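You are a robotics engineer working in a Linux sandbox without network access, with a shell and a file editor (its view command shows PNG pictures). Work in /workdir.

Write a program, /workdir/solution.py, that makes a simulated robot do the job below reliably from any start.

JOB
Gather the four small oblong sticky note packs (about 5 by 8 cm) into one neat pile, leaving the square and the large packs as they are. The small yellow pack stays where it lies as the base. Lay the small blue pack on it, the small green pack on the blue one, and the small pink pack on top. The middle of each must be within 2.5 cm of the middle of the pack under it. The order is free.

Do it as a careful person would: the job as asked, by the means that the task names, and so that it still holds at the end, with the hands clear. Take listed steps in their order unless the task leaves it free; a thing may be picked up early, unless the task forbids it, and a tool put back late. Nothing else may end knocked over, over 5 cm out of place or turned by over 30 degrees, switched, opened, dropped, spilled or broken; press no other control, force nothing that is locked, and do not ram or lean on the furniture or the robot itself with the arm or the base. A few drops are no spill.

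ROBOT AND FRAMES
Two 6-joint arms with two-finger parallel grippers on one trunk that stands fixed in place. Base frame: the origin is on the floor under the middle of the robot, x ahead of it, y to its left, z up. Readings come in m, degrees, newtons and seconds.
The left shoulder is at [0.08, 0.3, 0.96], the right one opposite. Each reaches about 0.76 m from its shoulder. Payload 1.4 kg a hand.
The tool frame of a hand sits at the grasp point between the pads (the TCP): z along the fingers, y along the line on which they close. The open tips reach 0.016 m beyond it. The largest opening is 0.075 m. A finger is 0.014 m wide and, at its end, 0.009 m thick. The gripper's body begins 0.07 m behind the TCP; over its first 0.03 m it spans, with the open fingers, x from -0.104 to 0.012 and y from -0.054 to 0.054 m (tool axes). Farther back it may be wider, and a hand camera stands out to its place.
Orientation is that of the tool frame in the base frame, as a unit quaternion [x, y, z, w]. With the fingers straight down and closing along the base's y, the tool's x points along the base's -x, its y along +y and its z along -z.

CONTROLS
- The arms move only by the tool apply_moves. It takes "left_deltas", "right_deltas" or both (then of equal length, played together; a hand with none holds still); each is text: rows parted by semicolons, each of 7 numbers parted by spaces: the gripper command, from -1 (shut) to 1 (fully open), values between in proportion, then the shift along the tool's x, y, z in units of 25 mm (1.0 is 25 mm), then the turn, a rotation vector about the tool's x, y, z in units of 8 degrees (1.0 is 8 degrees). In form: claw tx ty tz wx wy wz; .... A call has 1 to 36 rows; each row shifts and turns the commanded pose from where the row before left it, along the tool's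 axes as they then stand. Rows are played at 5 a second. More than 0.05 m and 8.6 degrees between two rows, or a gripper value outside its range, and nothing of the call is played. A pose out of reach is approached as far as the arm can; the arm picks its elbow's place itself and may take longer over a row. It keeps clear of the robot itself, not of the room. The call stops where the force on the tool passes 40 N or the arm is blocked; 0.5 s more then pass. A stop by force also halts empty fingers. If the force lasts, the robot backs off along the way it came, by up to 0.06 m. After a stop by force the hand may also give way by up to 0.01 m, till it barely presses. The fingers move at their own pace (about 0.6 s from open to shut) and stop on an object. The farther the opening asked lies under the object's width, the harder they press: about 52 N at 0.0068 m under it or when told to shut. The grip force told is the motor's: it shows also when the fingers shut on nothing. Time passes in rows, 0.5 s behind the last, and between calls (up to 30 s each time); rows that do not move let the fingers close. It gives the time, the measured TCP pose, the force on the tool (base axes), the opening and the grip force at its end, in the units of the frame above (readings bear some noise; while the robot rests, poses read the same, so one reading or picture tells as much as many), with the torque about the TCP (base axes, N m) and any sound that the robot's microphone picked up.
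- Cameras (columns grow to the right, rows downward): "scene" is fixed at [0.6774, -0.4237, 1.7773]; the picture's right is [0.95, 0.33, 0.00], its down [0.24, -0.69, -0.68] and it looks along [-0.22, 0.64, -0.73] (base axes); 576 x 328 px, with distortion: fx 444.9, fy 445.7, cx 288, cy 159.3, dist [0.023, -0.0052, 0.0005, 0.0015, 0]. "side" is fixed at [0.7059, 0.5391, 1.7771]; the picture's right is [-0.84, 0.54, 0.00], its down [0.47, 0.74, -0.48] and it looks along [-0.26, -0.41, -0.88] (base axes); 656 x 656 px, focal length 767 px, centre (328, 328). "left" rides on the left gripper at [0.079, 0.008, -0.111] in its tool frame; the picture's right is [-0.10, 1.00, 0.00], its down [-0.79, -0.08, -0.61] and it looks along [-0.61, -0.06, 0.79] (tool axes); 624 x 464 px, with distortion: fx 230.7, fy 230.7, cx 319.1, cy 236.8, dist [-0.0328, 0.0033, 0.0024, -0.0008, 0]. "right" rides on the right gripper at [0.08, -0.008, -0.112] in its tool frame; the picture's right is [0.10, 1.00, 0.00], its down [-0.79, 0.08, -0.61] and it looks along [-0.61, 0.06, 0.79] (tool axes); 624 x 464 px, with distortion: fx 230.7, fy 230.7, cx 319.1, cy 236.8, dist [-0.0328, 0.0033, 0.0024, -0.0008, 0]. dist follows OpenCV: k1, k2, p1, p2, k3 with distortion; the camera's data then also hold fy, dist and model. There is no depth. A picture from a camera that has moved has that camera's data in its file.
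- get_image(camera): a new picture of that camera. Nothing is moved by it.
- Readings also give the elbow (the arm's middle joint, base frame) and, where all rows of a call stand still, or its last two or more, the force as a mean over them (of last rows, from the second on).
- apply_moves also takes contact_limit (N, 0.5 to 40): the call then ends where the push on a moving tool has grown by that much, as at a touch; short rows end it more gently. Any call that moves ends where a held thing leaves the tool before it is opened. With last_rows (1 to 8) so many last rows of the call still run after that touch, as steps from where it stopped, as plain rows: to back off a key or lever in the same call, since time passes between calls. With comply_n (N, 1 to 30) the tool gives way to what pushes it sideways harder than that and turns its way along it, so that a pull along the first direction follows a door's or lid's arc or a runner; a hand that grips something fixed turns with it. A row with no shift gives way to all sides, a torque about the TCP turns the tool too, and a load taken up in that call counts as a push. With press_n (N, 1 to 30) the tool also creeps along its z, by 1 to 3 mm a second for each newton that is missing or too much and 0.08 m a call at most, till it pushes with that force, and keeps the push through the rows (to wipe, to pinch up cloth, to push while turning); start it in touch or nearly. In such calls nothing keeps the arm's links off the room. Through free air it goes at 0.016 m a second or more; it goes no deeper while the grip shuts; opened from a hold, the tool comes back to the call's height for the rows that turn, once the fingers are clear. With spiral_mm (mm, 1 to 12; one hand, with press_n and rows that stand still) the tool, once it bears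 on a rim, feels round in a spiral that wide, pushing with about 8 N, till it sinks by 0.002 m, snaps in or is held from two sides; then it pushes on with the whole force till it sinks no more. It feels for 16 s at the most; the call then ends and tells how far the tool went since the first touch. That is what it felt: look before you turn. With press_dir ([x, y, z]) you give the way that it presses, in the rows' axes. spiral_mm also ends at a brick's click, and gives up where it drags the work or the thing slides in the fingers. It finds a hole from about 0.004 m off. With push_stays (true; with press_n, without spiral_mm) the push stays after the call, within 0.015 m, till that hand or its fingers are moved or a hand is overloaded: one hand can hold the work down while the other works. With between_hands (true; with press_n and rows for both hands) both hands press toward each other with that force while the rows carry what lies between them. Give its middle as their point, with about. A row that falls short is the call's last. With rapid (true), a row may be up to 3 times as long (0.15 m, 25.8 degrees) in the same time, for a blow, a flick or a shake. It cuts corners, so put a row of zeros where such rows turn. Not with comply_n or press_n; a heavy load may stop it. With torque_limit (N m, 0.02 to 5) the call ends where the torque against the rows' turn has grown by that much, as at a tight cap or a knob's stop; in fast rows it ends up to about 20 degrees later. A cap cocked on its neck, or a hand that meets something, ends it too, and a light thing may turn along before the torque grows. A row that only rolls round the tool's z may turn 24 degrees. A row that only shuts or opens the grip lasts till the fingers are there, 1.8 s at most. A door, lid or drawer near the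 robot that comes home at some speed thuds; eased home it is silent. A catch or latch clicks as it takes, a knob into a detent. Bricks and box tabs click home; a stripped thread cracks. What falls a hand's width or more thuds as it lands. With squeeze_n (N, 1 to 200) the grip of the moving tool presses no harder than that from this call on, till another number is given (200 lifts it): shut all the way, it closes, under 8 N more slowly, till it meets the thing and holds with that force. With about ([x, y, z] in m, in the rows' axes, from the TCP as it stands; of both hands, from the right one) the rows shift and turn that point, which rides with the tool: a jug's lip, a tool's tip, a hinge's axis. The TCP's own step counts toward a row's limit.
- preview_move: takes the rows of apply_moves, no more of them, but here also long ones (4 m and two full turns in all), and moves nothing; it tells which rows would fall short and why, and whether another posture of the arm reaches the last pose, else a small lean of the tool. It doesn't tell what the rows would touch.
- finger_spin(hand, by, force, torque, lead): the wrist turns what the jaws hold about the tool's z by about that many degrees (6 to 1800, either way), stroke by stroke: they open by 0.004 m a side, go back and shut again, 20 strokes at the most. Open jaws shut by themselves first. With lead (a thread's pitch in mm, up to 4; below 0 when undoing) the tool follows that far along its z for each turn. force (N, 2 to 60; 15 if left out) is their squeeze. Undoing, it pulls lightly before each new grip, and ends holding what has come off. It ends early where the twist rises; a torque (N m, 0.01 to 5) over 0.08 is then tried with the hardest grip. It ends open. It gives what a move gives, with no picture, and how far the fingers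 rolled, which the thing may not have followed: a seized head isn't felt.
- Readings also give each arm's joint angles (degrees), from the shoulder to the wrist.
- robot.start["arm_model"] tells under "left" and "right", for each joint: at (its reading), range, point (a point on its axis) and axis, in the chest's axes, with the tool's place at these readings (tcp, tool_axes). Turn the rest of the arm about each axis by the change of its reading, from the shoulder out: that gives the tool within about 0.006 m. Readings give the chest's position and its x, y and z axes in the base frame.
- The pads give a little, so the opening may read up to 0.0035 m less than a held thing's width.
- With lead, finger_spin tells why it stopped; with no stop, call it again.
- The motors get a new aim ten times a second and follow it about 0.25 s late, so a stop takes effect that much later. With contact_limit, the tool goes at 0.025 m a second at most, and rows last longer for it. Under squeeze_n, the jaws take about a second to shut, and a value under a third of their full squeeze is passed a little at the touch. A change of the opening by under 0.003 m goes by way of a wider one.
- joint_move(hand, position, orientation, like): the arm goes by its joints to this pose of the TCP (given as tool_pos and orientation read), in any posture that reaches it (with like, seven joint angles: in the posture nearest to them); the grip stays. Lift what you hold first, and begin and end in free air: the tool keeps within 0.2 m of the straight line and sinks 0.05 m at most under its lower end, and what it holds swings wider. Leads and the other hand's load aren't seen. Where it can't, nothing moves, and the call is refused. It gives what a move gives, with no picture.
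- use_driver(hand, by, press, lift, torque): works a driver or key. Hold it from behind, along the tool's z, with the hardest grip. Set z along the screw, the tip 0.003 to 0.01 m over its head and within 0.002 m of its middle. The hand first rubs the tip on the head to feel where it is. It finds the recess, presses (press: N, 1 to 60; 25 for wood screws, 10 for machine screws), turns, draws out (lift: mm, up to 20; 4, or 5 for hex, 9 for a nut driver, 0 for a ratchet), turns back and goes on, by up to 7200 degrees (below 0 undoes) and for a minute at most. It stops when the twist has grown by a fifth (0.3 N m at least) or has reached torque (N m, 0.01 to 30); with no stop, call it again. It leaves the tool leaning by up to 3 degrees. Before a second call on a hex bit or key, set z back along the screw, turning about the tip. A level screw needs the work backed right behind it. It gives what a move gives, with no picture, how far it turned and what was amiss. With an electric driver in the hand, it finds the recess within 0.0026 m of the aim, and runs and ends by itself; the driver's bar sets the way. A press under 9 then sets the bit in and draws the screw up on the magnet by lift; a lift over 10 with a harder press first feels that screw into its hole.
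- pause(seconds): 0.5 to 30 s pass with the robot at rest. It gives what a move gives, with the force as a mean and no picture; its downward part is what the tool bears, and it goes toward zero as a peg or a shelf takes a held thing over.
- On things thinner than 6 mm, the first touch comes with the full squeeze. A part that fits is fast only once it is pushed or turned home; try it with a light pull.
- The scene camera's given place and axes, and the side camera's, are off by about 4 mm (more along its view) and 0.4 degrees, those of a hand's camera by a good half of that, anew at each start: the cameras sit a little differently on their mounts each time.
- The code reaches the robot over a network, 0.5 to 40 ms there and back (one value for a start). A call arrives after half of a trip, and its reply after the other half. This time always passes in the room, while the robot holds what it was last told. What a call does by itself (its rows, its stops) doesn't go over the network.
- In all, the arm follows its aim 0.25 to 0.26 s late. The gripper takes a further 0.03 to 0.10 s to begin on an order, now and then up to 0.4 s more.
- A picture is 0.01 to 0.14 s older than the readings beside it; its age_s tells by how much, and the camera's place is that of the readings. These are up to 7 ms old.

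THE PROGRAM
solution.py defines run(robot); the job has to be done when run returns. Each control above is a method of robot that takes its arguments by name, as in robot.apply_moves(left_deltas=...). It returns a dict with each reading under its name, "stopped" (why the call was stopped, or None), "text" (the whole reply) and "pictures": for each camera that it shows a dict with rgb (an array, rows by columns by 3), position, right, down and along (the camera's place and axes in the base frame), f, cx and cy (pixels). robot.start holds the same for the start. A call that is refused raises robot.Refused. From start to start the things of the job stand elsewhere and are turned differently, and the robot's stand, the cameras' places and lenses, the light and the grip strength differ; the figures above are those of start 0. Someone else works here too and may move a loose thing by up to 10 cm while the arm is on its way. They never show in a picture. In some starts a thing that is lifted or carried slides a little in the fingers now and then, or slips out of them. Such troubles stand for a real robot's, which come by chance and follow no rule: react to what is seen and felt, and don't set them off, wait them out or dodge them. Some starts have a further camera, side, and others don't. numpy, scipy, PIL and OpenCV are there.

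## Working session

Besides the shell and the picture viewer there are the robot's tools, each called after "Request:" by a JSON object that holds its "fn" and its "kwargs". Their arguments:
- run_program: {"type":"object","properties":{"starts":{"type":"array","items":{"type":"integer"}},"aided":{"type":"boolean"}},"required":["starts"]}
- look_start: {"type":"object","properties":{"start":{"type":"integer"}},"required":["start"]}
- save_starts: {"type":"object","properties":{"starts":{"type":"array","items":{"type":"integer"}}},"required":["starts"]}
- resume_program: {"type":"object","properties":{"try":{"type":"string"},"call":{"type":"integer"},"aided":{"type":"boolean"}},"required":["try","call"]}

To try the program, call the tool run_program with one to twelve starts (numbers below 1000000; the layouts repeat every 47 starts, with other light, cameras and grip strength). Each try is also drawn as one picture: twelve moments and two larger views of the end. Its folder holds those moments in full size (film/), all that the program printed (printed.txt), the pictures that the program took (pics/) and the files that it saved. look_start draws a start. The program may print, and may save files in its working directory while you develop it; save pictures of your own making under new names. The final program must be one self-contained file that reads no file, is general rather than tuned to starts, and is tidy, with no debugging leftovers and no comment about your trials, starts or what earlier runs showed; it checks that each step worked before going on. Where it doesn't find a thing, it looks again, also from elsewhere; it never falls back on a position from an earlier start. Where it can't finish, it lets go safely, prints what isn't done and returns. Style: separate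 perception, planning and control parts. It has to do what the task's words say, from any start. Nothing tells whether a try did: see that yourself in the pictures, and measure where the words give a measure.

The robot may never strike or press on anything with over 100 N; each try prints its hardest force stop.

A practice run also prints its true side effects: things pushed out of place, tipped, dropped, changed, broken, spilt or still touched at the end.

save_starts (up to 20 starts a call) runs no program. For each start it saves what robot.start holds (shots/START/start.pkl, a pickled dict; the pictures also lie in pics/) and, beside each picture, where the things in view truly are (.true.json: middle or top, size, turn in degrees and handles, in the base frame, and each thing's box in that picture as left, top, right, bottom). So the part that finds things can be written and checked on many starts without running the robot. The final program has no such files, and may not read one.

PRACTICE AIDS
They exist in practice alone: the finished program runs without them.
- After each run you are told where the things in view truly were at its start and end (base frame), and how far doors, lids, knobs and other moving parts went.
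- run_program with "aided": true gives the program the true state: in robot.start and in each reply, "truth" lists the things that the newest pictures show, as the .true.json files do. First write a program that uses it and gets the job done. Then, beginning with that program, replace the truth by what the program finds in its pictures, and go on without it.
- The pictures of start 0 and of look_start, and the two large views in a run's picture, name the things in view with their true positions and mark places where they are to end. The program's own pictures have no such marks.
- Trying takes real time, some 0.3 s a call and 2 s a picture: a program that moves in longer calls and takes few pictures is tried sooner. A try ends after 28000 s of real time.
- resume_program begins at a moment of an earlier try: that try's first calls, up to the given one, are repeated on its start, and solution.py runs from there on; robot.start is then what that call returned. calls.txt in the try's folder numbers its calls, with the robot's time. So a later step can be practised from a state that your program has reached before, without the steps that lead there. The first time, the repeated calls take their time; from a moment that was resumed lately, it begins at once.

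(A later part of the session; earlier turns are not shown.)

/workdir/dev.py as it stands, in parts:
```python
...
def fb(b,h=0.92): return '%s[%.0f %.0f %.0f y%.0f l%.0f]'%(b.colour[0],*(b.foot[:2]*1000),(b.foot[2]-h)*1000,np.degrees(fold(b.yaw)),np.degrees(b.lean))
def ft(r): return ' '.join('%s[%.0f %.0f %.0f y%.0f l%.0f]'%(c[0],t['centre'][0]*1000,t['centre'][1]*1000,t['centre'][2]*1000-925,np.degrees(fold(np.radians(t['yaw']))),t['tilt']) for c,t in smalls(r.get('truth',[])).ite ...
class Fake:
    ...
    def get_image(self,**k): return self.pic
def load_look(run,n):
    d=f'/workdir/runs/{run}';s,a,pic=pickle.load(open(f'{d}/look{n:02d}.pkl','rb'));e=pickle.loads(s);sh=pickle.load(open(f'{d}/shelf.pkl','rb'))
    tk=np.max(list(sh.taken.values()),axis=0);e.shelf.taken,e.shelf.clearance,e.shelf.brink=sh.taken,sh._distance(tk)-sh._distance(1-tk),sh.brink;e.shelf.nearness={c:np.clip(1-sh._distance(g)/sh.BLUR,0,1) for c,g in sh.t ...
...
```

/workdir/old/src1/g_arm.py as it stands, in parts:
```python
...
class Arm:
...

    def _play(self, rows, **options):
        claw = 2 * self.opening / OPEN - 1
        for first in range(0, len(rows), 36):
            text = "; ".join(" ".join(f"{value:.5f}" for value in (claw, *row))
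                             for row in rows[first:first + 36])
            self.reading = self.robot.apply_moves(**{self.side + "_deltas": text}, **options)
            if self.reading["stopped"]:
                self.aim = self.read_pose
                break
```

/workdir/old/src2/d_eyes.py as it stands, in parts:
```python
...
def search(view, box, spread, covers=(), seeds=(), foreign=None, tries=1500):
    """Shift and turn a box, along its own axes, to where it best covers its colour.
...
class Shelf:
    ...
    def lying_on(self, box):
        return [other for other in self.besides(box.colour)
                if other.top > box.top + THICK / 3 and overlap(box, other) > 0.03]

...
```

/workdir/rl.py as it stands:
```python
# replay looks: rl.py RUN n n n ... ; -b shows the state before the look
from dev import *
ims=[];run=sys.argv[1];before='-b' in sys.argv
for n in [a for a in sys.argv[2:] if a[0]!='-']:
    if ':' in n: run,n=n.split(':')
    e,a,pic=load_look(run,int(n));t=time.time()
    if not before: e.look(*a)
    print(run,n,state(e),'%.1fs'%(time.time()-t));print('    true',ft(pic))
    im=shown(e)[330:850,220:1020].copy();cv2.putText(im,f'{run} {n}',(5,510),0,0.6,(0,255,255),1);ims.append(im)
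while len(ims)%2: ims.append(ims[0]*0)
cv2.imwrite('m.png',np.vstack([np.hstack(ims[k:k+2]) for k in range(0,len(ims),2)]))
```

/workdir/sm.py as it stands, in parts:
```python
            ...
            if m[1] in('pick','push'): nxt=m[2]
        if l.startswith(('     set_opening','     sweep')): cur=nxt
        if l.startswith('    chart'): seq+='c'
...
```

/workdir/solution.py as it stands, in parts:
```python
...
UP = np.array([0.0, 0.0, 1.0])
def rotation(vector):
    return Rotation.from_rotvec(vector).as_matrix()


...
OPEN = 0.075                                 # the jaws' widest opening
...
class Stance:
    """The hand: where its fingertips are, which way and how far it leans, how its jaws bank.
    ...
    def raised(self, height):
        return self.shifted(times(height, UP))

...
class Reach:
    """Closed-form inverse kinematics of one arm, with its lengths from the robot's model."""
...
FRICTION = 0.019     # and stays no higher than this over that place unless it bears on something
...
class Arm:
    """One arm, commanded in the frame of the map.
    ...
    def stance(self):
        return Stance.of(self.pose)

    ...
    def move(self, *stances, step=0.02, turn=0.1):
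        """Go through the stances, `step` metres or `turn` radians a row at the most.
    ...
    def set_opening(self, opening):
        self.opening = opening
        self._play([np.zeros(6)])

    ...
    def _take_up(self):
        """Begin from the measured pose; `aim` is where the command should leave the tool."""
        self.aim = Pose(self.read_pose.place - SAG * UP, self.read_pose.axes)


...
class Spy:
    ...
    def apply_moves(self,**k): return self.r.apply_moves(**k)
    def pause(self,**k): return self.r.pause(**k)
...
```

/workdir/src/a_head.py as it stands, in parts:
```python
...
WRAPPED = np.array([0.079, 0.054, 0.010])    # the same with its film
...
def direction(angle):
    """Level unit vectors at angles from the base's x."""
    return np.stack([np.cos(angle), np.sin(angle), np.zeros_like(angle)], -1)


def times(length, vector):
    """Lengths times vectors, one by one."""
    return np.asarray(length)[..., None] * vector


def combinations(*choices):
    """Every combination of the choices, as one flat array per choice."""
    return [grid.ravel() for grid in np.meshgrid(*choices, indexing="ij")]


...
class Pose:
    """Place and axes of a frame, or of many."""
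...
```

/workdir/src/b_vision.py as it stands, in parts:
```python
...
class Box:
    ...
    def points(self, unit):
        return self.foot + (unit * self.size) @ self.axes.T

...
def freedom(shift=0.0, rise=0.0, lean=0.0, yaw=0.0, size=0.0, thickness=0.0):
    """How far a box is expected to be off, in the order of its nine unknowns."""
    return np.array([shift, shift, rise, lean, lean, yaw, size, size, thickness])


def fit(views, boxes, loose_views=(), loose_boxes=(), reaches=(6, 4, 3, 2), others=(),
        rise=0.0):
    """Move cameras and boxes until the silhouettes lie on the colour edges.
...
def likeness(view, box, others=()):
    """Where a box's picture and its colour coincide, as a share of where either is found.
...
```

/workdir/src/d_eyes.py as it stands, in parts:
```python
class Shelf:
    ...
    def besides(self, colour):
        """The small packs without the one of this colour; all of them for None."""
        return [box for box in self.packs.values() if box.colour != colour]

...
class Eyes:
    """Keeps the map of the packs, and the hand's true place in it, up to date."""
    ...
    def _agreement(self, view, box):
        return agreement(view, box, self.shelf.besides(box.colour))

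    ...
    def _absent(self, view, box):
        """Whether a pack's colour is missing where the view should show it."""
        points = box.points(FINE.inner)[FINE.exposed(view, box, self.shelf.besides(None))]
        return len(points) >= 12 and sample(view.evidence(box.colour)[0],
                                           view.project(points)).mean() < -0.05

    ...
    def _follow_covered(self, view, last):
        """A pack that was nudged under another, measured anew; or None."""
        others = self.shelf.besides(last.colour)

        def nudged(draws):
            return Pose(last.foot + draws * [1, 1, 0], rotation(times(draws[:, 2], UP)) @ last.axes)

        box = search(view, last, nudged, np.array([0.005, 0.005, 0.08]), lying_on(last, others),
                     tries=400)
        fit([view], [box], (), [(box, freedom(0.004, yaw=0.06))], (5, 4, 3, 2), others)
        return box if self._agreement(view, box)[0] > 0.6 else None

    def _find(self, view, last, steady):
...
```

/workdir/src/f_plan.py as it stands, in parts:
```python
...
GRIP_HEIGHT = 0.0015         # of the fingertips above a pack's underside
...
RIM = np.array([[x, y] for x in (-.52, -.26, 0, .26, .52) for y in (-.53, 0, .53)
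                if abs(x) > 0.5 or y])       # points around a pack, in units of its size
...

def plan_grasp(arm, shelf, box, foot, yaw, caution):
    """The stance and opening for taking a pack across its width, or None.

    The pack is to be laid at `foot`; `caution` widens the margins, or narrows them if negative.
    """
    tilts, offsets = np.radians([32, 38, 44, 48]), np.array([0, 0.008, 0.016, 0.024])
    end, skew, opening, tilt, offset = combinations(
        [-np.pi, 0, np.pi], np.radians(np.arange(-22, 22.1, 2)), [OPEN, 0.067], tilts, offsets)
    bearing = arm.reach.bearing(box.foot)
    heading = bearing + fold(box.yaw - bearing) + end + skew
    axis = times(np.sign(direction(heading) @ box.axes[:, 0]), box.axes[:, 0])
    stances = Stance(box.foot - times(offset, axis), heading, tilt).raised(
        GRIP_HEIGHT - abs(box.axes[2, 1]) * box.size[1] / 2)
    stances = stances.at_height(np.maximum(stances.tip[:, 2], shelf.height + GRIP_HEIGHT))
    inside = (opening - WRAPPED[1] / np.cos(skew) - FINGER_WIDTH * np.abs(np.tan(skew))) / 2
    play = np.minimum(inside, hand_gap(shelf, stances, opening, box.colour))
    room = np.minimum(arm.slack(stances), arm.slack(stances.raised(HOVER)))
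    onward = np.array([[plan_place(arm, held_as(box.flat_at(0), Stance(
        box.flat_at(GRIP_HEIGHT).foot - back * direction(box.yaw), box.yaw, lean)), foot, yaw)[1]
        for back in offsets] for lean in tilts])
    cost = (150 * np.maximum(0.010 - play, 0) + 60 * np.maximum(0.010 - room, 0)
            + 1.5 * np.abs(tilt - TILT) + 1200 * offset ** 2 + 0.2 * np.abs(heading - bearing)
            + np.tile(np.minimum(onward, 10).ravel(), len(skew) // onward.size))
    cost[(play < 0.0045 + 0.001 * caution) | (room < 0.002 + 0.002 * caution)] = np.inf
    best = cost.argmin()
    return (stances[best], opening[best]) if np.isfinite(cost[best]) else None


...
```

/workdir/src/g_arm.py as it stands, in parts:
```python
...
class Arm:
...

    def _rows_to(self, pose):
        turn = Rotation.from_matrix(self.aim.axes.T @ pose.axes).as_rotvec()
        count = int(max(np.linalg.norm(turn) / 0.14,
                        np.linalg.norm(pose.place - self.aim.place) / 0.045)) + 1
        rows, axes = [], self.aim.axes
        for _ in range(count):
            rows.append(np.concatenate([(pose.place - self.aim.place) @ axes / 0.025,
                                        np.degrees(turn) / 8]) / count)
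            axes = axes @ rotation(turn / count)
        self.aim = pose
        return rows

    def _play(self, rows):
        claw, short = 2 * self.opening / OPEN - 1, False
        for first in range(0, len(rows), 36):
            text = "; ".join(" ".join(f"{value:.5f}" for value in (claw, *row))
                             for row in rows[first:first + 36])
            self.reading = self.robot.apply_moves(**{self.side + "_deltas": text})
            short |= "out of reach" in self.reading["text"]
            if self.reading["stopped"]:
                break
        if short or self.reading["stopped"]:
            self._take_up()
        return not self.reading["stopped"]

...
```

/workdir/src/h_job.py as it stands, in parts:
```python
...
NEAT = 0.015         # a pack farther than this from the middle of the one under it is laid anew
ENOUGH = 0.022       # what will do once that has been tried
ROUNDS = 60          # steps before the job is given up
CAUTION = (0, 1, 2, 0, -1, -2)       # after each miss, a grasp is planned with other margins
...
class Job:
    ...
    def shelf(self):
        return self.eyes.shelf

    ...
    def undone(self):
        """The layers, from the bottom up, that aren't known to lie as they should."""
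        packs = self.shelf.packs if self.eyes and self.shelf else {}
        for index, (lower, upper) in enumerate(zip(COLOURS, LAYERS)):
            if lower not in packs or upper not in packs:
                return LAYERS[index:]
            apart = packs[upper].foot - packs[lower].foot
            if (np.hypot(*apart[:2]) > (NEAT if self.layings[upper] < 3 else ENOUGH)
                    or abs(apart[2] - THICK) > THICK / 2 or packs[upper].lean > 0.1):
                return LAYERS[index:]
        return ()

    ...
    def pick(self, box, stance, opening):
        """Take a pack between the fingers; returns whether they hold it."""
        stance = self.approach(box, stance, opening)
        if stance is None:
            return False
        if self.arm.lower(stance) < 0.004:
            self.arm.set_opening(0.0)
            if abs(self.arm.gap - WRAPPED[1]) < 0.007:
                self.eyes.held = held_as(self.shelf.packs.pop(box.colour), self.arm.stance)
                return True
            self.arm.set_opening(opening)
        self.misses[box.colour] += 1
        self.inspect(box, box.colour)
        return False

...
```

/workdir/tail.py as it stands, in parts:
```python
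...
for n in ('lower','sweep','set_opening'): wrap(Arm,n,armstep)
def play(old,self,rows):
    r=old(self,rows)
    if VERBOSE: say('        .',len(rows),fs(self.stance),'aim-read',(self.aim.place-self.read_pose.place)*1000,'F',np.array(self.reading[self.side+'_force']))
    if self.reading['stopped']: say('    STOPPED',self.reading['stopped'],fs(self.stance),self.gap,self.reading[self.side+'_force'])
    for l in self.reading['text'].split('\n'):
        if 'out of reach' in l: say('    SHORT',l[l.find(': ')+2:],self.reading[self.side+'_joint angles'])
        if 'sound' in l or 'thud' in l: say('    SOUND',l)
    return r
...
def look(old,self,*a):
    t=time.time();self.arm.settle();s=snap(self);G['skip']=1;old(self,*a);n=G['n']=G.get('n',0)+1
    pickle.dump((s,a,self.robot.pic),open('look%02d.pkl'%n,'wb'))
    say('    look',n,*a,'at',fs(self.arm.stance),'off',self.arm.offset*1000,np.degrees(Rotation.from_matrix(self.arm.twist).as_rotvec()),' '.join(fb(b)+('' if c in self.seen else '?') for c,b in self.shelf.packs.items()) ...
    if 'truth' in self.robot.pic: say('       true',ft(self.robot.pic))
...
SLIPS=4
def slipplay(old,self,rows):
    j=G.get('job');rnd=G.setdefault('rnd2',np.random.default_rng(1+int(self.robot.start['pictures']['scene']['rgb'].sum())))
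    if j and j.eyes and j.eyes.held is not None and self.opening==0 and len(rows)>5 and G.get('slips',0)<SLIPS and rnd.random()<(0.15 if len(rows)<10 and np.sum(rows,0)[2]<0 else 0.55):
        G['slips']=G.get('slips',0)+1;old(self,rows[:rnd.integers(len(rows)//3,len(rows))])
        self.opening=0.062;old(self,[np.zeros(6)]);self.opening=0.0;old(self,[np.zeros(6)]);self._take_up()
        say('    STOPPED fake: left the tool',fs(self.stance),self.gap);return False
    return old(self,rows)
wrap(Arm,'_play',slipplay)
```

```bash
cd /workdir && n=$(grep -n "look 36" runs/035_start207/dbg.txt | cut -d: -f1); sed -n "$n,$((n+24))p" runs/035_start207/dbg.txt | cut -c1-200; OMP_NUM_THREADS=1 python rl.py 035_start207 36 37 38 39 | cut -c1-200
```

```text
    look 36 at (520 305 52.0 h-23 t41) off [-2.4  5.   5.2] [-2.1  0.6  0.5] y[600 338 -0 y-83 l0] b[596 327 10 y-44 l0] p[533 294 0 y-43 l0] g[599 327 20 y-55 l0]   4.5s
       true b[593 323 10 y-43 l0] y[592 332 0 y-82 l0] g[595 326 20 y-53 l0] p[530 286 0 y-41 l1]
        . 3 (522 304 28.3 h-23 t43) aim-read [-1.2  0.6 -1.5] F [5.  0.8 1.3]
        ~ 2.3s [-0.3 -0.1 -1.1]
    look 37 at (522 306 28.5 h-23 t42) off [-2.6  6.4  6.5] [-2.4  1.6  0.5] y[599 338 -0 y-84 l0] b[596 327 10 y-44 l0] p[534 294 0 y-42 l0] g[593 329 20 y-48 l0]   6.8s
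       true b[593 323 10 y-43 l0] y[592 332 0 y-82 l0] g[595 326 20 y-53 l0] p[530 286 0 y-41 l1]
        . 3 (523 305 15.2 h-23 t43) aim-read [-0.7 -0.7 -2.8] F [5.6 1.5 1.6]
        . 1 (523 305 12.7 h-23 t43) aim-read [-1.1 -0.9 -5.3] F [1.3 0.1 0.1]
        . 1 (523 305 10.0 h-23 t44) aim-read [-1.7 -1.1 -7.5] F [1.2 1.2 2. ]
        . 1 (522 305 5.0 h-23 t44) aim-read [-0.9 -1.  -7.5] F [-2.6  0.5  0.9]
        . 1 (522 305 2.6 h-23 t44) aim-read [-0.8 -1.  -9.6] F [1.  0.3 1.6]
        . 1 (522 305 1.6 h-23 t44) aim-read [ -1.   -1.  -10.7] F [0.3 0.9 1.3]
     lower (522 305 1.5 h-22 t44) at (522 305 1.6 h-23 t44) gap 74.3 sl 112 t435
        . 1 (522 303 0.6 h-23 t44) aim-read [-0.6  0.2 -9.7] F [-0.7 -0.1  1.8]
     set_opening 0.0000 at (522 303 0.6 h-23 t44) gap 52.6 sl 112 t436
== place .
        . 7 (520 304 46.4 h-23 t43) aim-read [ 1.2 -1.1  7.1] F [ 0.7 -0.3 -2.7]
        . 13 (587 345 59.3 h-49 t44) aim-read [-0.7 -0.2 -3.9] F [8.2 1.5 2.8]
        ~ 1.1s [-0.1 -0.1 -0.4]
    look 38 at (578 330 59.5 h-51 t44) off [-10.7  -8.    7.1] [-2.7  1.4 -1.8] y[599 338 -0 y-84 l0]? b[596 327 10 y-44 l0]? g[600 342 20 y-64 l0]  held p[592 312 60 y-51 l1] 6.8s
       true b[611 368 10 y-43 l0] y[610 379 0 y-79 l0] g[605 356 20 y-60 l0] p[602 317 58 y-47 l1]
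        . 4 (585 357 57.1 h-48 t45) aim-read [-0.6  0.3 -4. ] F [7.2 2.7 2.8]
        ~ 1.1s [ 0.   0.5 -0.3]
    look 39 at (586 357 56.6 h-48 t45) off [-10.   -8.3   6.9] [-2.5  0.2 -1.6] y[599 338 -0 y-84 l0]? b[596 327 10 y-44 l0]? g[600 342 20 y-64 l0]  held p[602 340 57 y-48 l0] 6.3s
       true b[611 368 10 y-43 l0] y[610 379 0 y-79 l0] g[605 356 20 y-60 l0] p[610 346 55 y-44 l1]
035_start207 36 tip [520. 305.  52.] y[600 338 -0 y-83 l0] b[596 327 10 y-44 l0] p[533 294 0 y-43 l0] g[599 327 20 y-55 l0] 1.4s
    true b[593 323 10 y-43 l0] y[592 332 0 y-82 l0] g[595 326 20 y-53 l0] p[530 286 0 y-41 l1]
035_start207 37 tip [522. 306.  29.] y[599 338 -0 y-84 l0] b[596 327 10 y-44 l0] p[534 294 0 y-42 l0] g[593 329 20 y-48 l0] 2.7s
    true b[593 323 10 y-43 l0] y[592 332 0 y-82 l0] g[595 326 20 y-53 l0] p[530 286 0 y-41 l1]
035_start207 38 tip [578. 330.  60.] y[599 338 -0 y-84 l0]? b[596 327 10 y-44 l0]? g[600 342 20 y-64 l0] held p[592 312 60 y-51 l1] 3.9s
    true b[611 368 10 y-43 l0] y[610 379 0 y-79 l0] g[605 356 20 y-60 l0] p[602 317 58 y-47 l1]
035_start207 39 tip [586. 357.  57.] y[599 338 -0 y-84 l0]? b[596 327 10 y-44 l0]? g[600 342 20 y-64 l0] held p[602 340 57 y-48 l0] 3.0s
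    true b[611 368 10 y-43 l0] y[610 379 0 y-79 l0] g[605 356 20 y-60 l0] p[610 346 55 y-44 l1]
```

View /workdir/m.png

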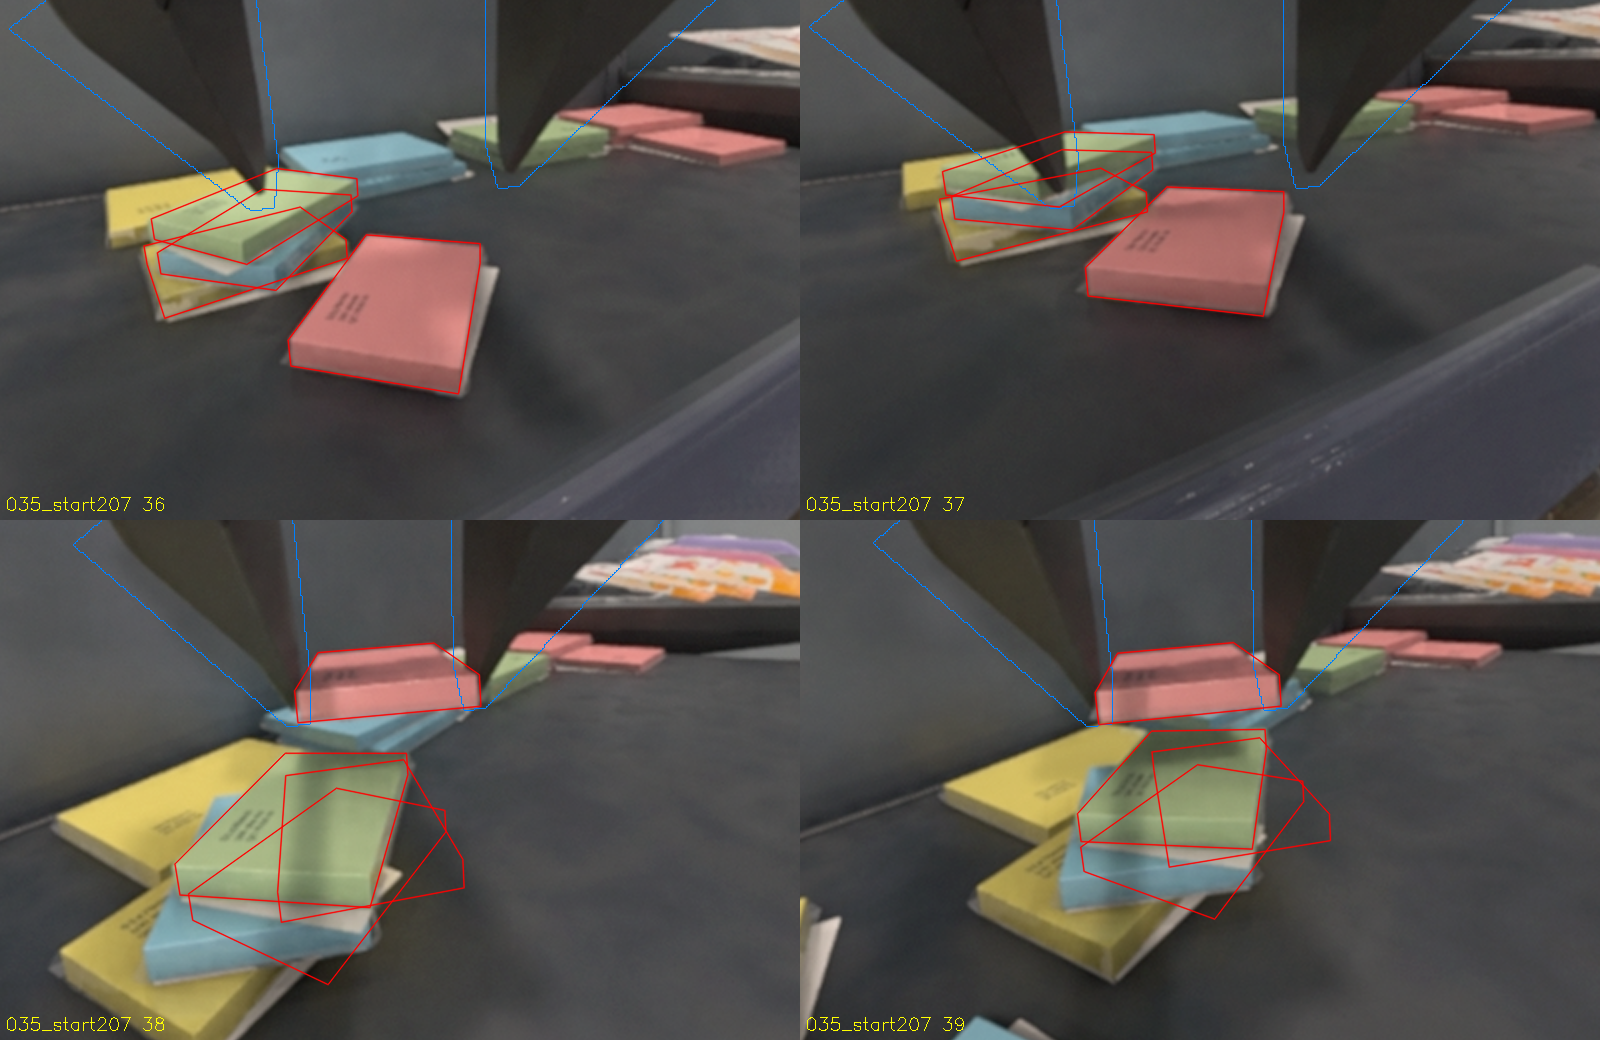

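```bash
cd /workdir && awk '$2>430 && $2<445' runs/035_start207/calls.txt; cat src/*.py > solution.py && python - <<'EOF'
from dev import *
import dev
sys.modules['dev']=dev
e,a,pic=load_look('035_start207',37)
R={k:(v.tolist() if isinstance(v,np.ndarray) else float(v)) for k,v in vars(e.arm.reach).items()}
open('solution.py','a').write('''
def run(robot):
    np.set_printoptions(suppress=True,precision=1)
    arm=Arm.__new__(Arm);arm.robot,arm.side=robot,'left';arm.reach=Reach.__new__(Reach)
    for k,v in %r.items(): setattr(arm.reach,k,np.array(v))
    arm.reading=robot.start;arm.offset=np.array([-2.6,6.4,6.5])/1000;arm.twist=rotation(np.radians([-2.4,1.6,0.5]));arm.opening=OPEN;arm.lag_in_touch=FRICTION;arm._take_up()
    def show(t):
        r=robot.get_image(camera='left');robot.get_image(camera='side')
        print(t,((arm.stance.tip-0.922*UP)*1000).round(),arm.gap,' '.join('[%%.0f %%.0f %%.0f y%%.0f l%%.0f]'%%(t['centre'][0]*1000,t['centre'][1]*1000,t['centre'][2]*1000-925,t['yaw'],t['tilt']) for t in r['truth'] if t['name'].startswith('small st')))
    show('start');arm.set_opening(0.0);show('shut')
    for k in range(4):
        arm.move(arm.stance.raised(0.014),step=0.01);show('up')
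    arm.move(Stance([0.587,0.345,0.922+0.055],np.radians(-49),np.radians(44)));show('over')
'''%R)
EOF
```

```text
225 431.1 s apply_moves
226 431.9 s apply_moves
227 432.6 s apply_moves
228 433.4 s apply_moves
229 434.1 s apply_moves
230 434.9 s apply_moves
231 436.4 s apply_moves
232 438.3 s apply_moves
233 441.8 s apply_moves
234 442.9 s pause
235 443.0 s get_image
```

Request:
{"fn": "resume_program", "kwargs": {"try": "035_start207", "call": 230, "aided": true}}

```text
start 207: the program ran to its end; ended at 443 s after 20 calls; force stops 0; side effects: notes pink m9 is still touched; picture: runs/036_start207/film.png
truly, at the start (base frame, m): small sticky note pack middle [0.515, 0.2, 0.925], turned 149.0 degrees; small sticky note pack middle [0.592, 0.332, 0.925], turned -82.0 degrees; small sticky note pack middle [0.498, 0.002, 0.925], turned -88.0 degrees; small sticky note pack middle [0.482, 0.333, 0.925], turned 34.0 degrees; bottle cap middle [0.495, 0.315, 0.826], turned -87.0 degrees; bottle cap middle [0.495, 0.251, 0.826], turned -91.0 degrees; bottle cap middle [0.495, 0.188, 0.826], turned -89.0 degrees; face mask pouch middle [0.536, -0.238, 1.003], turned -94.0 degrees; rice wine bottle middle [0.495, 0.315, 0.731], turned -87.0 degrees; face mask pouch middle [0.543, -0.346, 1.001], turned -98.0 degrees; rice wine bottle middle [0.495, 0.251, 0.731], turned -91.0 degrees; bottle cap middle [0.495, 0.124, 0.826], turned -94.0 degrees; bottle cap middle [0.547, 0.208, 0.826], turned -90.0 degrees; rice wine bottle middle [0.495, 0.188, 0.731], turned -89.0 degrees; bottle cap middle [0.547, 0.143, 0.826], turned -86.0 degrees; extra large sticky note pack middle [0.535, 0.486, 0.925], turned -73.0 degrees
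truly, at the end (base frame, m): small sticky note pack middle [0.61, 0.347, 0.935], turned 120.0 degrees; small sticky note pack middle [0.614, 0.364, 0.925], turned -87.0 degrees; small sticky note pack middle [0.607, 0.341, 0.945], turned -59.0 degrees; small sticky note pack middle [0.6, 0.318, 0.975], turned -46.0 degrees; large sticky note pack middle [0.687, 0.344, 0.925], turned -84.0 degrees; extra large sticky note pack middle [0.535, 0.486, 0.925], turned -73.0 degrees; large sticky note pack middle [0.693, 0.229, 0.935], turned -90.0 degrees; large sticky note pack middle [0.688, 0.222, 0.925], turned -85.0 degrees; square sticky note pack middle [0.641, 0.5, 0.925], turned -105.0 degrees; large sticky note pack middle [0.527, 0.51, 0.935], turned -82.0 degrees; bottle cap middle [0.547, 0.208, 0.826], turned -90.0 degrees; bottle cap middle [0.495, 0.188, 0.826], turned -89.0 degrees; face mask pouch middle [0.536, -0.238, 1.003], turned -94.0 degrees; bottle cap middle [0.547, 0.143, 0.826], turned -86.0 degrees; face mask pouch middle [0.543, -0.346, 1.001], turned -98.0 degrees; lid middle [0.592, 0.435, 0.722], turned -84.0 degrees
start [522. 303.   3.] 0.0744 [599 328 10 y126 l0] [593 333 0 y-82 l0] [597 324 20 y-53 l0] [530 285 0 y-42 l0]
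shut [524. 304.   3.] 0.0525 [610 347 10 y120 l0] [614 364 0 y-87 l0] [607 341 20 y-59 l0] [545 286 0 y-21 l0]
up [520. 304.   8.] 0.0525 [610 347 10 y120 l0] [614 364 0 y-87 l0] [607 341 20 y-59 l0] [542 286 5 y-21 l1]
up [518. 303.  15.] 0.0525 [610 347 10 y120 l0] [614 364 0 y-87 l0] [607 341 20 y-59 l0] [540 286 10 y-21 l3]
up [516. 302.  22.] 0.0525 [610 347 10 y120 l0] [614 364 0 y-87 l0] [607 341 20 y-59 l0] [538 285 18 y-21 l4]
up [513. 303.  30.] 0.0525 [610 347 10 y120 l0] [614 364 0 y-87 l0] [607 341 20 y-59 l0] [536 285 24 y-21 l5]
over [585. 345.  54.] 0.0525 [610 347 10 y120 l0] [614 364 0 y-87 l0] [607 341 20 y-59 l0] [600 318 50 y-46 l2]
```

```bash
cd /workdir && python - <<'EOF'
s=open('solution.py').read()
i=s.index("    show('start');arm.set_opening")
s=s[:i]+'''    show('start');t=robot.pause(seconds=0.5)['time_s']
    for sq in (4,4,200):
        arm.reading=r=robot.apply_moves(left_deltas='-1 0 0 0 0 0 0',squeeze_n=sq);print(r['time_s']-t,r['left_gripper_force'],r['stopped']);show('shut')
'''
open('solution.py','w').write(s)
EOF
```

```text
(no output)
```

Request:
{"fn": "resume_program", "kwargs": {"try": "035_start207", "call": 230, "aided": true}}

```text
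start 207: the program ran to its end; ended at 440 s after 12 calls; force stops 0; side effects: notes pink m9 is still touched; picture: runs/037_start207/film.png
truly, at the start (base frame, m): small sticky note pack middle [0.515, 0.2, 0.925], turned 149.0 degrees; small sticky note pack middle [0.592, 0.332, 0.925], turned -82.0 degrees; small sticky note pack middle [0.498, 0.002, 0.925], turned -88.0 degrees; small sticky note pack middle [0.482, 0.333, 0.925], turned 34.0 degrees; bottle cap middle [0.495, 0.315, 0.826], turned -87.0 degrees; bottle cap middle [0.495, 0.251, 0.826], turned -91.0 degrees; bottle cap middle [0.495, 0.188, 0.826], turned -89.0 degrees; face mask pouch middle [0.536, -0.238, 1.003], turned -94.0 degrees; rice wine bottle middle [0.495, 0.315, 0.731], turned -87.0 degrees; face mask pouch middle [0.543, -0.346, 1.001], turned -98.0 degrees; rice wine bottle middle [0.495, 0.251, 0.731], turned -91.0 degrees; bottle cap middle [0.495, 0.124, 0.826], turned -94.0 degrees; bottle cap middle [0.547, 0.208, 0.826], turned -90.0 degrees; rice wine bottle middle [0.495, 0.188, 0.731], turned -89.0 degrees; bottle cap middle [0.547, 0.143, 0.826], turned -86.0 degrees; extra large sticky note pack middle [0.535, 0.486, 0.925], turned -73.0 degrees
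truly, at the end (base frame, m): small sticky note pack middle [0.604, 0.337, 0.935], turned 125.0 degrees; small sticky note pack middle [0.604, 0.348, 0.925], turned -85.0 degrees; small sticky note pack middle [0.602, 0.332, 0.945], turned -55.0 degrees; small sticky note pack middle [0.544, 0.286, 0.925], turned -22.0 degrees; bottle cap middle [0.547, 0.208, 0.826], turned -90.0 degrees; bottle cap middle [0.495, 0.188, 0.826], turned -89.0 degrees; large sticky note pack middle [0.687, 0.344, 0.925], turned -84.0 degrees; large sticky note pack middle [0.688, 0.222, 0.925], turned -85.0 degrees; large sticky note pack middle [0.693, 0.229, 0.935], turned -90.0 degrees; extra large sticky note pack middle [0.535, 0.486, 0.925], turned -73.0 degrees; bottle cap middle [0.547, 0.143, 0.826], turned -86.0 degrees; bottle cap middle [0.495, 0.124, 0.826], turned -94.0 degrees; large sticky note pack middle [0.527, 0.51, 0.935], turned -82.0 degrees; rice wine bottle middle [0.495, 0.315, 0.731], turned -87.0 degrees; rice wine bottle middle [0.495, 0.251, 0.731], turned -91.0 degrees; square sticky note pack middle [0.641, 0.5, 0.925], turned -105.0 degrees
start [522. 303.   3.] 0.0744 [599 328 10 y126 l0] [593 333 0 y-82 l0] [597 324 20 y-53 l0] [530 285 0 y-42 l0]
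2.099999999999966 5.1 None
shut [523. 303.   3.] 0.0537 [604 337 10 y125 l0] [604 348 0 y-85 l0] [602 332 20 y-55 l0] [544 286 0 y-22 l0]
3.0 4.9 None
shut [523. 303.   3.] 0.0537 [604 337 10 y125 l0] [604 348 0 y-85 l0] [602 332 20 y-55 l0] [544 286 0 y-22 l0]
4.399999999999977 54.0 None
shut [523. 303.   3.] 0.0525 [604 337 10 y125 l0] [604 348 0 y-85 l0] [602 332 20 y-55 l0] [544 286 0 y-22 l0]
```

```bash
cd /workdir && cp -r src old/src8 && python - <<'EOF'
def sub(path, old, new):
    s=open(path).read()
    assert s.count(old)==1, (path, old, s.count(old))
    open(path,'w').write(s.replace(old,new))
D,F,G,H='src/d_eyes.py','src/f_plan.py','src/g_arm.py','src/h_job.py'
sub(G,'''    def _rows_to(self, pose):
''','''    def grip(self):
        """Shut the jaws, softly at first, so that a pack that lies askew isn't flung round."""
        self.opening = 0.0
        for squeeze in (4, 200):
            self._play([np.zeros(6)], squeeze_n=squeeze)

    def _rows_to(self, pose):
''')
sub(G,'def _play(self, rows):','def _play(self, rows, **options):')
sub(G,'''**{self.side + "_deltas": text})''','''**{self.side + "_deltas": text}, **options)''')
sub(H,'            self.arm.set_opening(0.0)\n','            self.arm.grip()\n')
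sub(F,'''def plan_grasp(''','''def intrusion(shelf, box, stances, skew):
    """How far a pack runs into other things when jaws that stand askew to it square it."""
    rim, tips = box.points(np.insert(RIM, 2, 0.3, 1)), stances.tip[:, None]
    squared = tips + (rim - tips) @ rotation(times(-skew, UP))
    creep = times(skew * WRAPPED[1] / 2, direction(stances.heading))[:, None]
    gap = shelf.gap(np.hstack([squared - creep, squared + creep]), box.colour).min(1)
    return np.maximum(min(shelf.gap(rim, box.colour).min(), 0) - gap, 0)


def plan_grasp(''')
sub(F,'''    end, skew, opening, tilt, offset = combinations(
        [-np.pi, 0, np.pi], np.radians(np.arange(-22, 22.1, 2)), [OPEN, 0.067], tilts, offsets)
''','''    end, skew, opening, lift, tilt, offset = combinations(
        [-np.pi, 0, np.pi], np.radians(np.arange(-22, 23, 2)), [OPEN, 0.067], [0, 0.002],
        tilts, offsets)
''')
sub(F,'''        GRIP_HEIGHT - abs(box.axes[2, 1]) * box.size[1] / 2)''','''        GRIP_HEIGHT + lift - abs(box.axes[2, 1]) * box.size[1] / 2)''')
sub(F,'''    cost = (150 * np.maximum(0.010 - play, 0) + 60 * np.maximum(0.010 - room, 0)
''','''    shove = intrusion(shelf, box, stances, skew)
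    cost = (150 * (np.maximum(0.010 - play, 0) + shove + lift) + 60 * np.maximum(0.010 - room, 0)
''')
sub(F,'''    cost[(play < 0.0045 + 0.001 * caution) | (room < 0.002 + 0.002 * caution)] = np.inf
''','''    cost[(play < 0.0045 + 0.001 * caution) | (room < 0.002 + 0.002 * caution)
         | (shove > 0.008 - 0.002 * caution)] = np.inf
''')
sub(H,'''ENOUGH = 0.022       # what will do once that has been tried
''','''ENOUGH = 0.021       # what will do once that has been tried, or the next pack lies on it
''')
sub(H,'''            if (np.hypot(*apart[:2]) > (NEAT if self.layings[upper] < 3 else ENOUGH)
''','''            settled = self.layings[upper] >= 3 or lying_on(packs[upper], packs.values())
            if (np.hypot(*apart[:2]) > (ENOUGH if settled else NEAT)
''')
sub(D,'''        """A pack that was nudged under another, measured anew; or None."""''','''        """A pack that was nudged or shoved while under another, measured anew; or None."""''')
sub(D,'''        box = search(view, last, nudged, np.array([0.005, 0.005, 0.08]), lying_on(last, others),
                     tries=400)
        fit([view], [box], (), [(box, freedom(0.004, yaw=0.06))], (5, 4, 3, 2), others)
        return box if self._agreement(view, box)[0] > 0.6 else None
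''','''        for shift, yaw, tries, least in ((0.005, 0.08, 400, 0.0), (0.03, 0.2, 1200, 0.55)):
            box = search(view, last, nudged, np.array([shift, shift, yaw]), lying_on(last, others),
                         tries=tries)
            fit([view], [box], (), [(box, freedom(0.004, yaw=0.06))], (5, 4, 3, 2), others)
            share, visible = self._agreement(view, box)
            if share > 0.6 and min(2 * visible, likeness(view, box, others)) >= least:
                return box
        return None
''')
EOF
sed -i 's/def play(old,self,rows):/def play(old,self,rows,**k):/; s/    r=old(self,rows)$/    r=old(self,rows,**k)/; s/def slipplay(old,self,rows):/def slipplay(old,self,rows,**k):/; s/    return old(self,rows)$/    return old(self,rows,**k)/; s/'"'set_opening'): wrap(Arm"'/'"'set_opening','grip'): wrap(Arm"'/' tail.py; sed -i "s/'     set_opening','     sweep'/'     set_opening','     sweep','     grip'/" sm.py
./build.sh; export OMP_NUM_THREADS=1; python rl.py 035_start207 38 39 40 44 45 46 | cut -c1-200; cat al.py
```

```text
035_start207 38 tip [580. 329.  59.] y[599 338 -0 y-84 l0]? b[606 356 10 y-46 l0] g[602 341 20 y-64 l0] held p[594 311 60 y-51 l1] 4.7s
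    true b[611 368 10 y-43 l0] y[610 379 0 y-79 l0] g[605 356 20 y-60 l0] p[602 317 58 y-47 l1]
035_start207 39 tip [586. 357.  56.] y[599 338 -0 y-84 l0]? b[606 357 10 y-46 l0] g[600 342 20 y-64 l0] held p[602 339 57 y-48 l1] 3.6s
    true b[611 368 10 y-43 l0] y[610 379 0 y-79 l0] g[605 356 20 y-60 l0] p[610 346 55 y-44 l1]
035_start207 40 tip [560. 337.  77.] y[599 338 -0 y-84 l0]? b[596 327 10 y-44 l0]? g[601 342 20 y-63 l0] p[610 336 30 y-47 l0] 10.3s
    true b[611 368 10 y-43 l0] y[610 379 0 y-79 l0] g[605 356 20 y-60 l0] p[611 346 31 y-44 l0]
035_start207 44 tip [466. 278.  76.] y[599 338 -0 y-84 l0]? b[596 327 10 y-44 l0]? g[602 342 20 y-63 l0] p[508 275 0 y-3 l0] 7.8s
    true b[611 368 10 y-43 l0] y[610 379 0 y-79 l0] g[605 356 20 y-60 l0] p[509 281 0 y-1 l0]
035_start207 45 tip [613. 398.  59.] y[599 338 -0 y-84 l0]? b[596 327 10 y-44 l0]? g[602 342 20 y-63 l0] p[508 275 0 y-3 l0]? 5.0s
    true b[611 368 10 y-43 l0] y[610 379 0 y-79 l0] g[605 356 20 y-60 l0] p[509 281 0 y-1 l0]
035_start207 46 tip [617. 403.  52.] y[599 338 -0 y-84 l0]? b[596 327 10 y-44 l0]? g[602 342 20 y-63 l0] p[508 275 0 y-3 l0]? 5.0s
    true b[611 368 10 y-43 l0] y[610 379 0 y-79 l0] g[605 356 20 y-60 l0] p[509 281 0 y-1 l0]
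# replay all looks: error of every pack against the truth, relative to the nearest other pack; what _find changed
from dev import *
from st import cases
from ev import true_foot
import multiprocessing as mp
def one(case):
    cv2.setNumThreads(1)
    e,a,pic=load_look(*case);before={c:copy.copy(b) for c,b in e.shelf.packs.items()};t=time.time();e.look(*a);t=time.time()-t
    T=smalls(pic.get('truth',[]));P=e.shelf.packs;h=e.shelf.height;out=[]
    D={c:P[c].foot-true_foot(c,T[c]) for c in P if c in T}
    for c in D:
        o=[k for k in D if k!=c]
        if not o: continue
        k=min(o,key=lambda k:np.linalg.norm(D[k]-D[c]))
        out.append((case,c,np.linalg.norm(D[c]-D[k])*1000,abs(np.degrees(fold(P[c].yaw-np.radians(T[c]['yaw'])))),abs(np.degrees(P[c].lean)-T[c]['tilt']),c in e.seen,np.linalg.norm(P[c].foot-before[c].foot)*1000 if c in before else -1,c in a))
    return out,(case,list(e.lost),t)
if __name__=='__main__':
    C=[c for c in cases(sys.argv[1:]) if not(c[0]=='029_start44' and c[1]>1) and not(c[0]=='029_start31' and c[1]>12)]
    with mp.Pool(2) as pool: R=pool.map(one,C,4)
    E=sum((r[0] for r in R),[]);print(len(C),'looks, t %.2f'%np.mean([r[1][2] for r in R]),'lost:',[r[1][:2] for r in R if r[1][1]])
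    print('unseen moved',[(r[0],r[1]) for r in E if r[7] and not r[5]])
    for r in sorted([r for r in E if r[6]>1.5 or r[6]<0],key=lambda r:-max(r[2],r[3],r[4]))[:16]: print(r[0],r[1],'err %.1f yaw %.0f lean %.0f'%r[2:5],'seen',r[5],'changed %.0f'%r[6])
```

View /workdir/m.png

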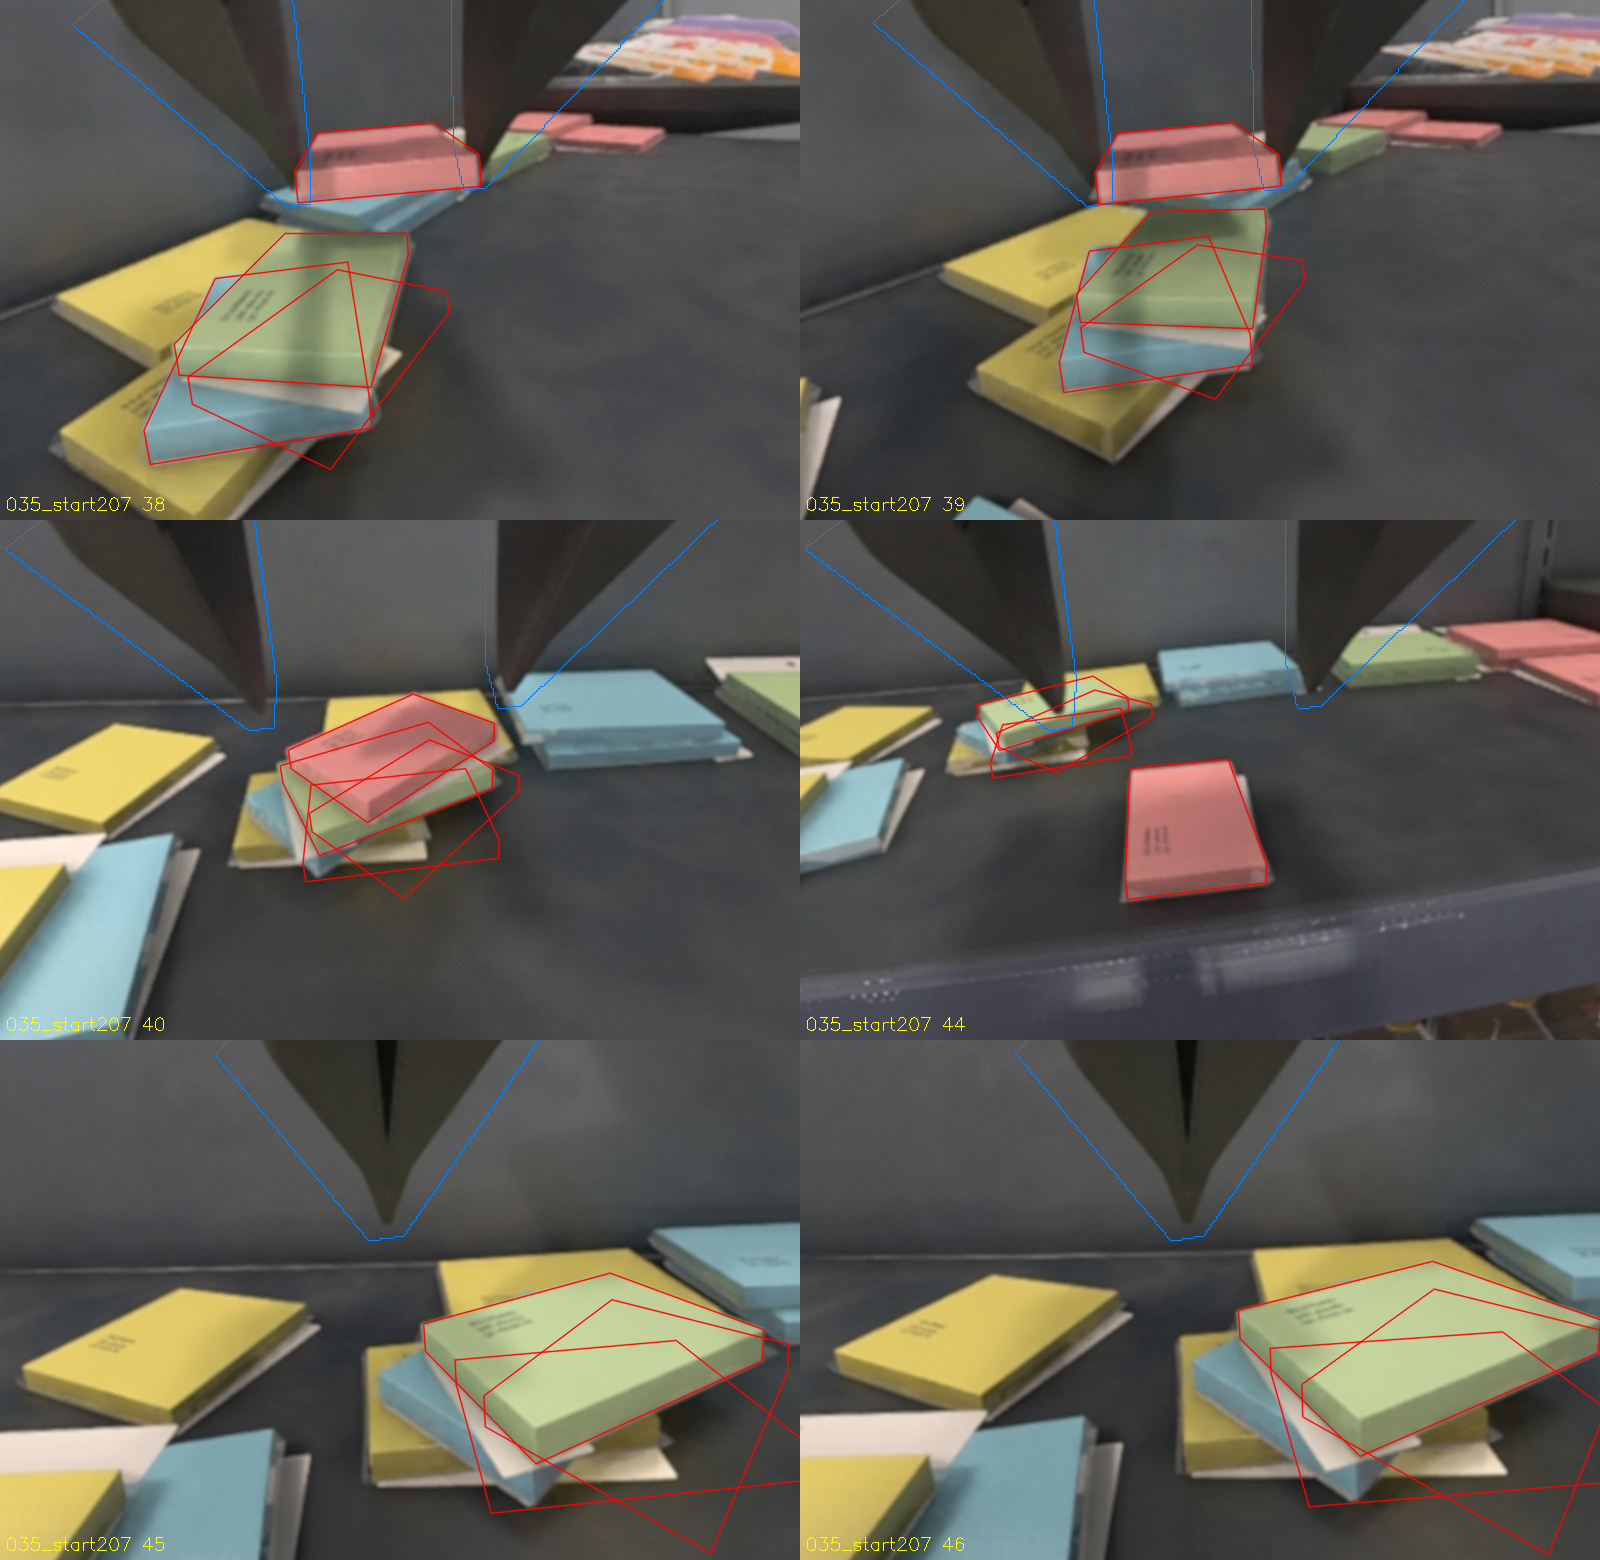

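```bash
cd /workdir && cat > fc.py <<'EOF'
from dev import *
import dev
sys.modules['dev']=dev
def fc(self,view,last):
    others=self.shelf.besides(last.colour);covers=lying_on(last,others);res=None
    def nudged(draws): return Pose(last.foot + draws * [1, 1, 0], rotation(times(draws[:, 2], UP)) @ last.axes)
    for shift,yaw,tries in ((0.03,0.2,1200),(0.03,0.2,4000)):
        box=search(view,last,nudged,np.array([shift,shift,yaw]),covers,tries=tries);s=fb(box)
        fit([view],[box],(),[(box,freedom(0.004,yaw=0.06))],(5,4,3,2),others)
        sh,vi=self._agreement(view,box);print('  ',s,fb(box),'share %.2f vis %.2f like %.2f'%(sh,vi,likeness(view,box,others)),'absent',self._absent(view,last),[c.colour for c in covers])
    return box if sh>0.6 else None
Eyes._follow_covered=fc
for n in (38,39,40,44,45):
    e,a,pic=load_look('035_start207',n);print(n,ft(pic));e.look(*a)
EOF
OMP_NUM_THREADS=1 python fc.py
```

```text
38 b[611 368 10 y-43 l0] y[610 379 0 y-79 l0] g[605 356 20 y-60 l0] p[602 317 58 y-47 l1]
   b[606 357 14 y-46 l0] b[607 356 14 y-47 l0] share 0.77 vis 0.55 like 0.71 absent True ['green']
   b[606 357 14 y-46 l0] b[607 356 14 y-47 l0] share 0.77 vis 0.55 like 0.71 absent True ['green']
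   y[699 341 4 y-84 l0] y[699 341 4 y-84 l0] share 0.00 vis 0.00 like 0.00 absent True ['blue', 'green']
   y[699 341 4 y-85 l0] y[699 341 4 y-85 l0] share 0.00 vis 0.00 like 0.00 absent True ['blue', 'green']
39 b[611 368 10 y-43 l0] y[610 379 0 y-79 l0] g[605 356 20 y-60 l0] p[610 346 55 y-44 l1]
   b[605 358 14 y-47 l0] b[606 357 14 y-46 l0] share 0.86 vis 0.55 like 0.58 absent True ['green']
   b[605 358 14 y-48 l0] b[606 357 14 y-46 l0] share 0.86 vis 0.55 like 0.58 absent True ['green']
   y[705 340 4 y-87 l0] y[705 340 4 y-87 l0] share 0.00 vis 0.00 like 0.00 absent True ['blue', 'green']
   y[705 340 4 y-88 l0] y[705 340 4 y-88 l0] share 0.00 vis 0.00 like 0.00 absent True ['blue', 'green']
40 b[611 368 10 y-43 l0] y[610 379 0 y-79 l0] g[605 356 20 y-60 l0] p[611 346 31 y-44 l0]
   b[655 197 14 y-22 l0] b[656 194 14 y-21 l0] share 0.18 vis 0.54 like 0.31 absent True ['green', 'pink']
   b[656 195 14 y-16 l0] b[661 195 14 y-12 l0] share 0.62 vis 0.48 like 0.36 absent True ['green', 'pink']
   y[701 345 4 y-88 l0] y[701 345 4 y-88 l0] share 0.00 vis 0.00 like 0.00 absent False ['green', 'pink']
   y[647 495 4 y-67 l0] y[647 495 4 y-67 l0] share 0.00 vis 0.00 like 0.00 absent False ['green', 'pink']
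44 b[611 368 10 y-43 l0] y[610 379 0 y-79 l0] g[605 356 20 y-60 l0] p[509 281 0 y-1 l0]
   b[687 242 14 y-2 l0] b[687 242 14 y-2 l0] share 0.00 vis 0.00 like 0.00 absent True ['green']
   b[690 227 14 y-45 l0] b[690 227 14 y-45 l0] share 0.00 vis 0.00 like 0.00 absent True ['green']
   y[708 314 4 y-89 l0] y[708 316 4 y-89 l0] share 0.60 vis 0.15 like 0.17 absent True ['blue', 'green']
   y[650 484 4 y-83 l0] y[650 484 4 y-83 l0] share 0.38 vis 0.19 like 0.05 absent True ['blue', 'green']
45 b[611 368 10 y-43 l0] y[610 379 0 y-79 l0] g[605 356 20 y-60 l0] p[509 281 0 y-1 l0]
   b[657 235 14 y-19 l0] b[657 235 14 y-19 l0] share 0.00 vis 0.03 like 0.00 absent True ['green']
   b[657 235 14 y-19 l0] b[657 235 14 y-19 l0] share 0.00 vis 0.03 like 0.00 absent True ['green']
   y[706 344 4 y-87 l0] y[706 344 4 y-87 l0] share 0.00 vis 0.00 like 0.00 absent False ['blue', 'green']
   y[644 496 4 y-59 l0] y[644 496 4 y-59 l0] share 0.00 vis 0.00 like 0.00 absent False ['blue', 'green']
```

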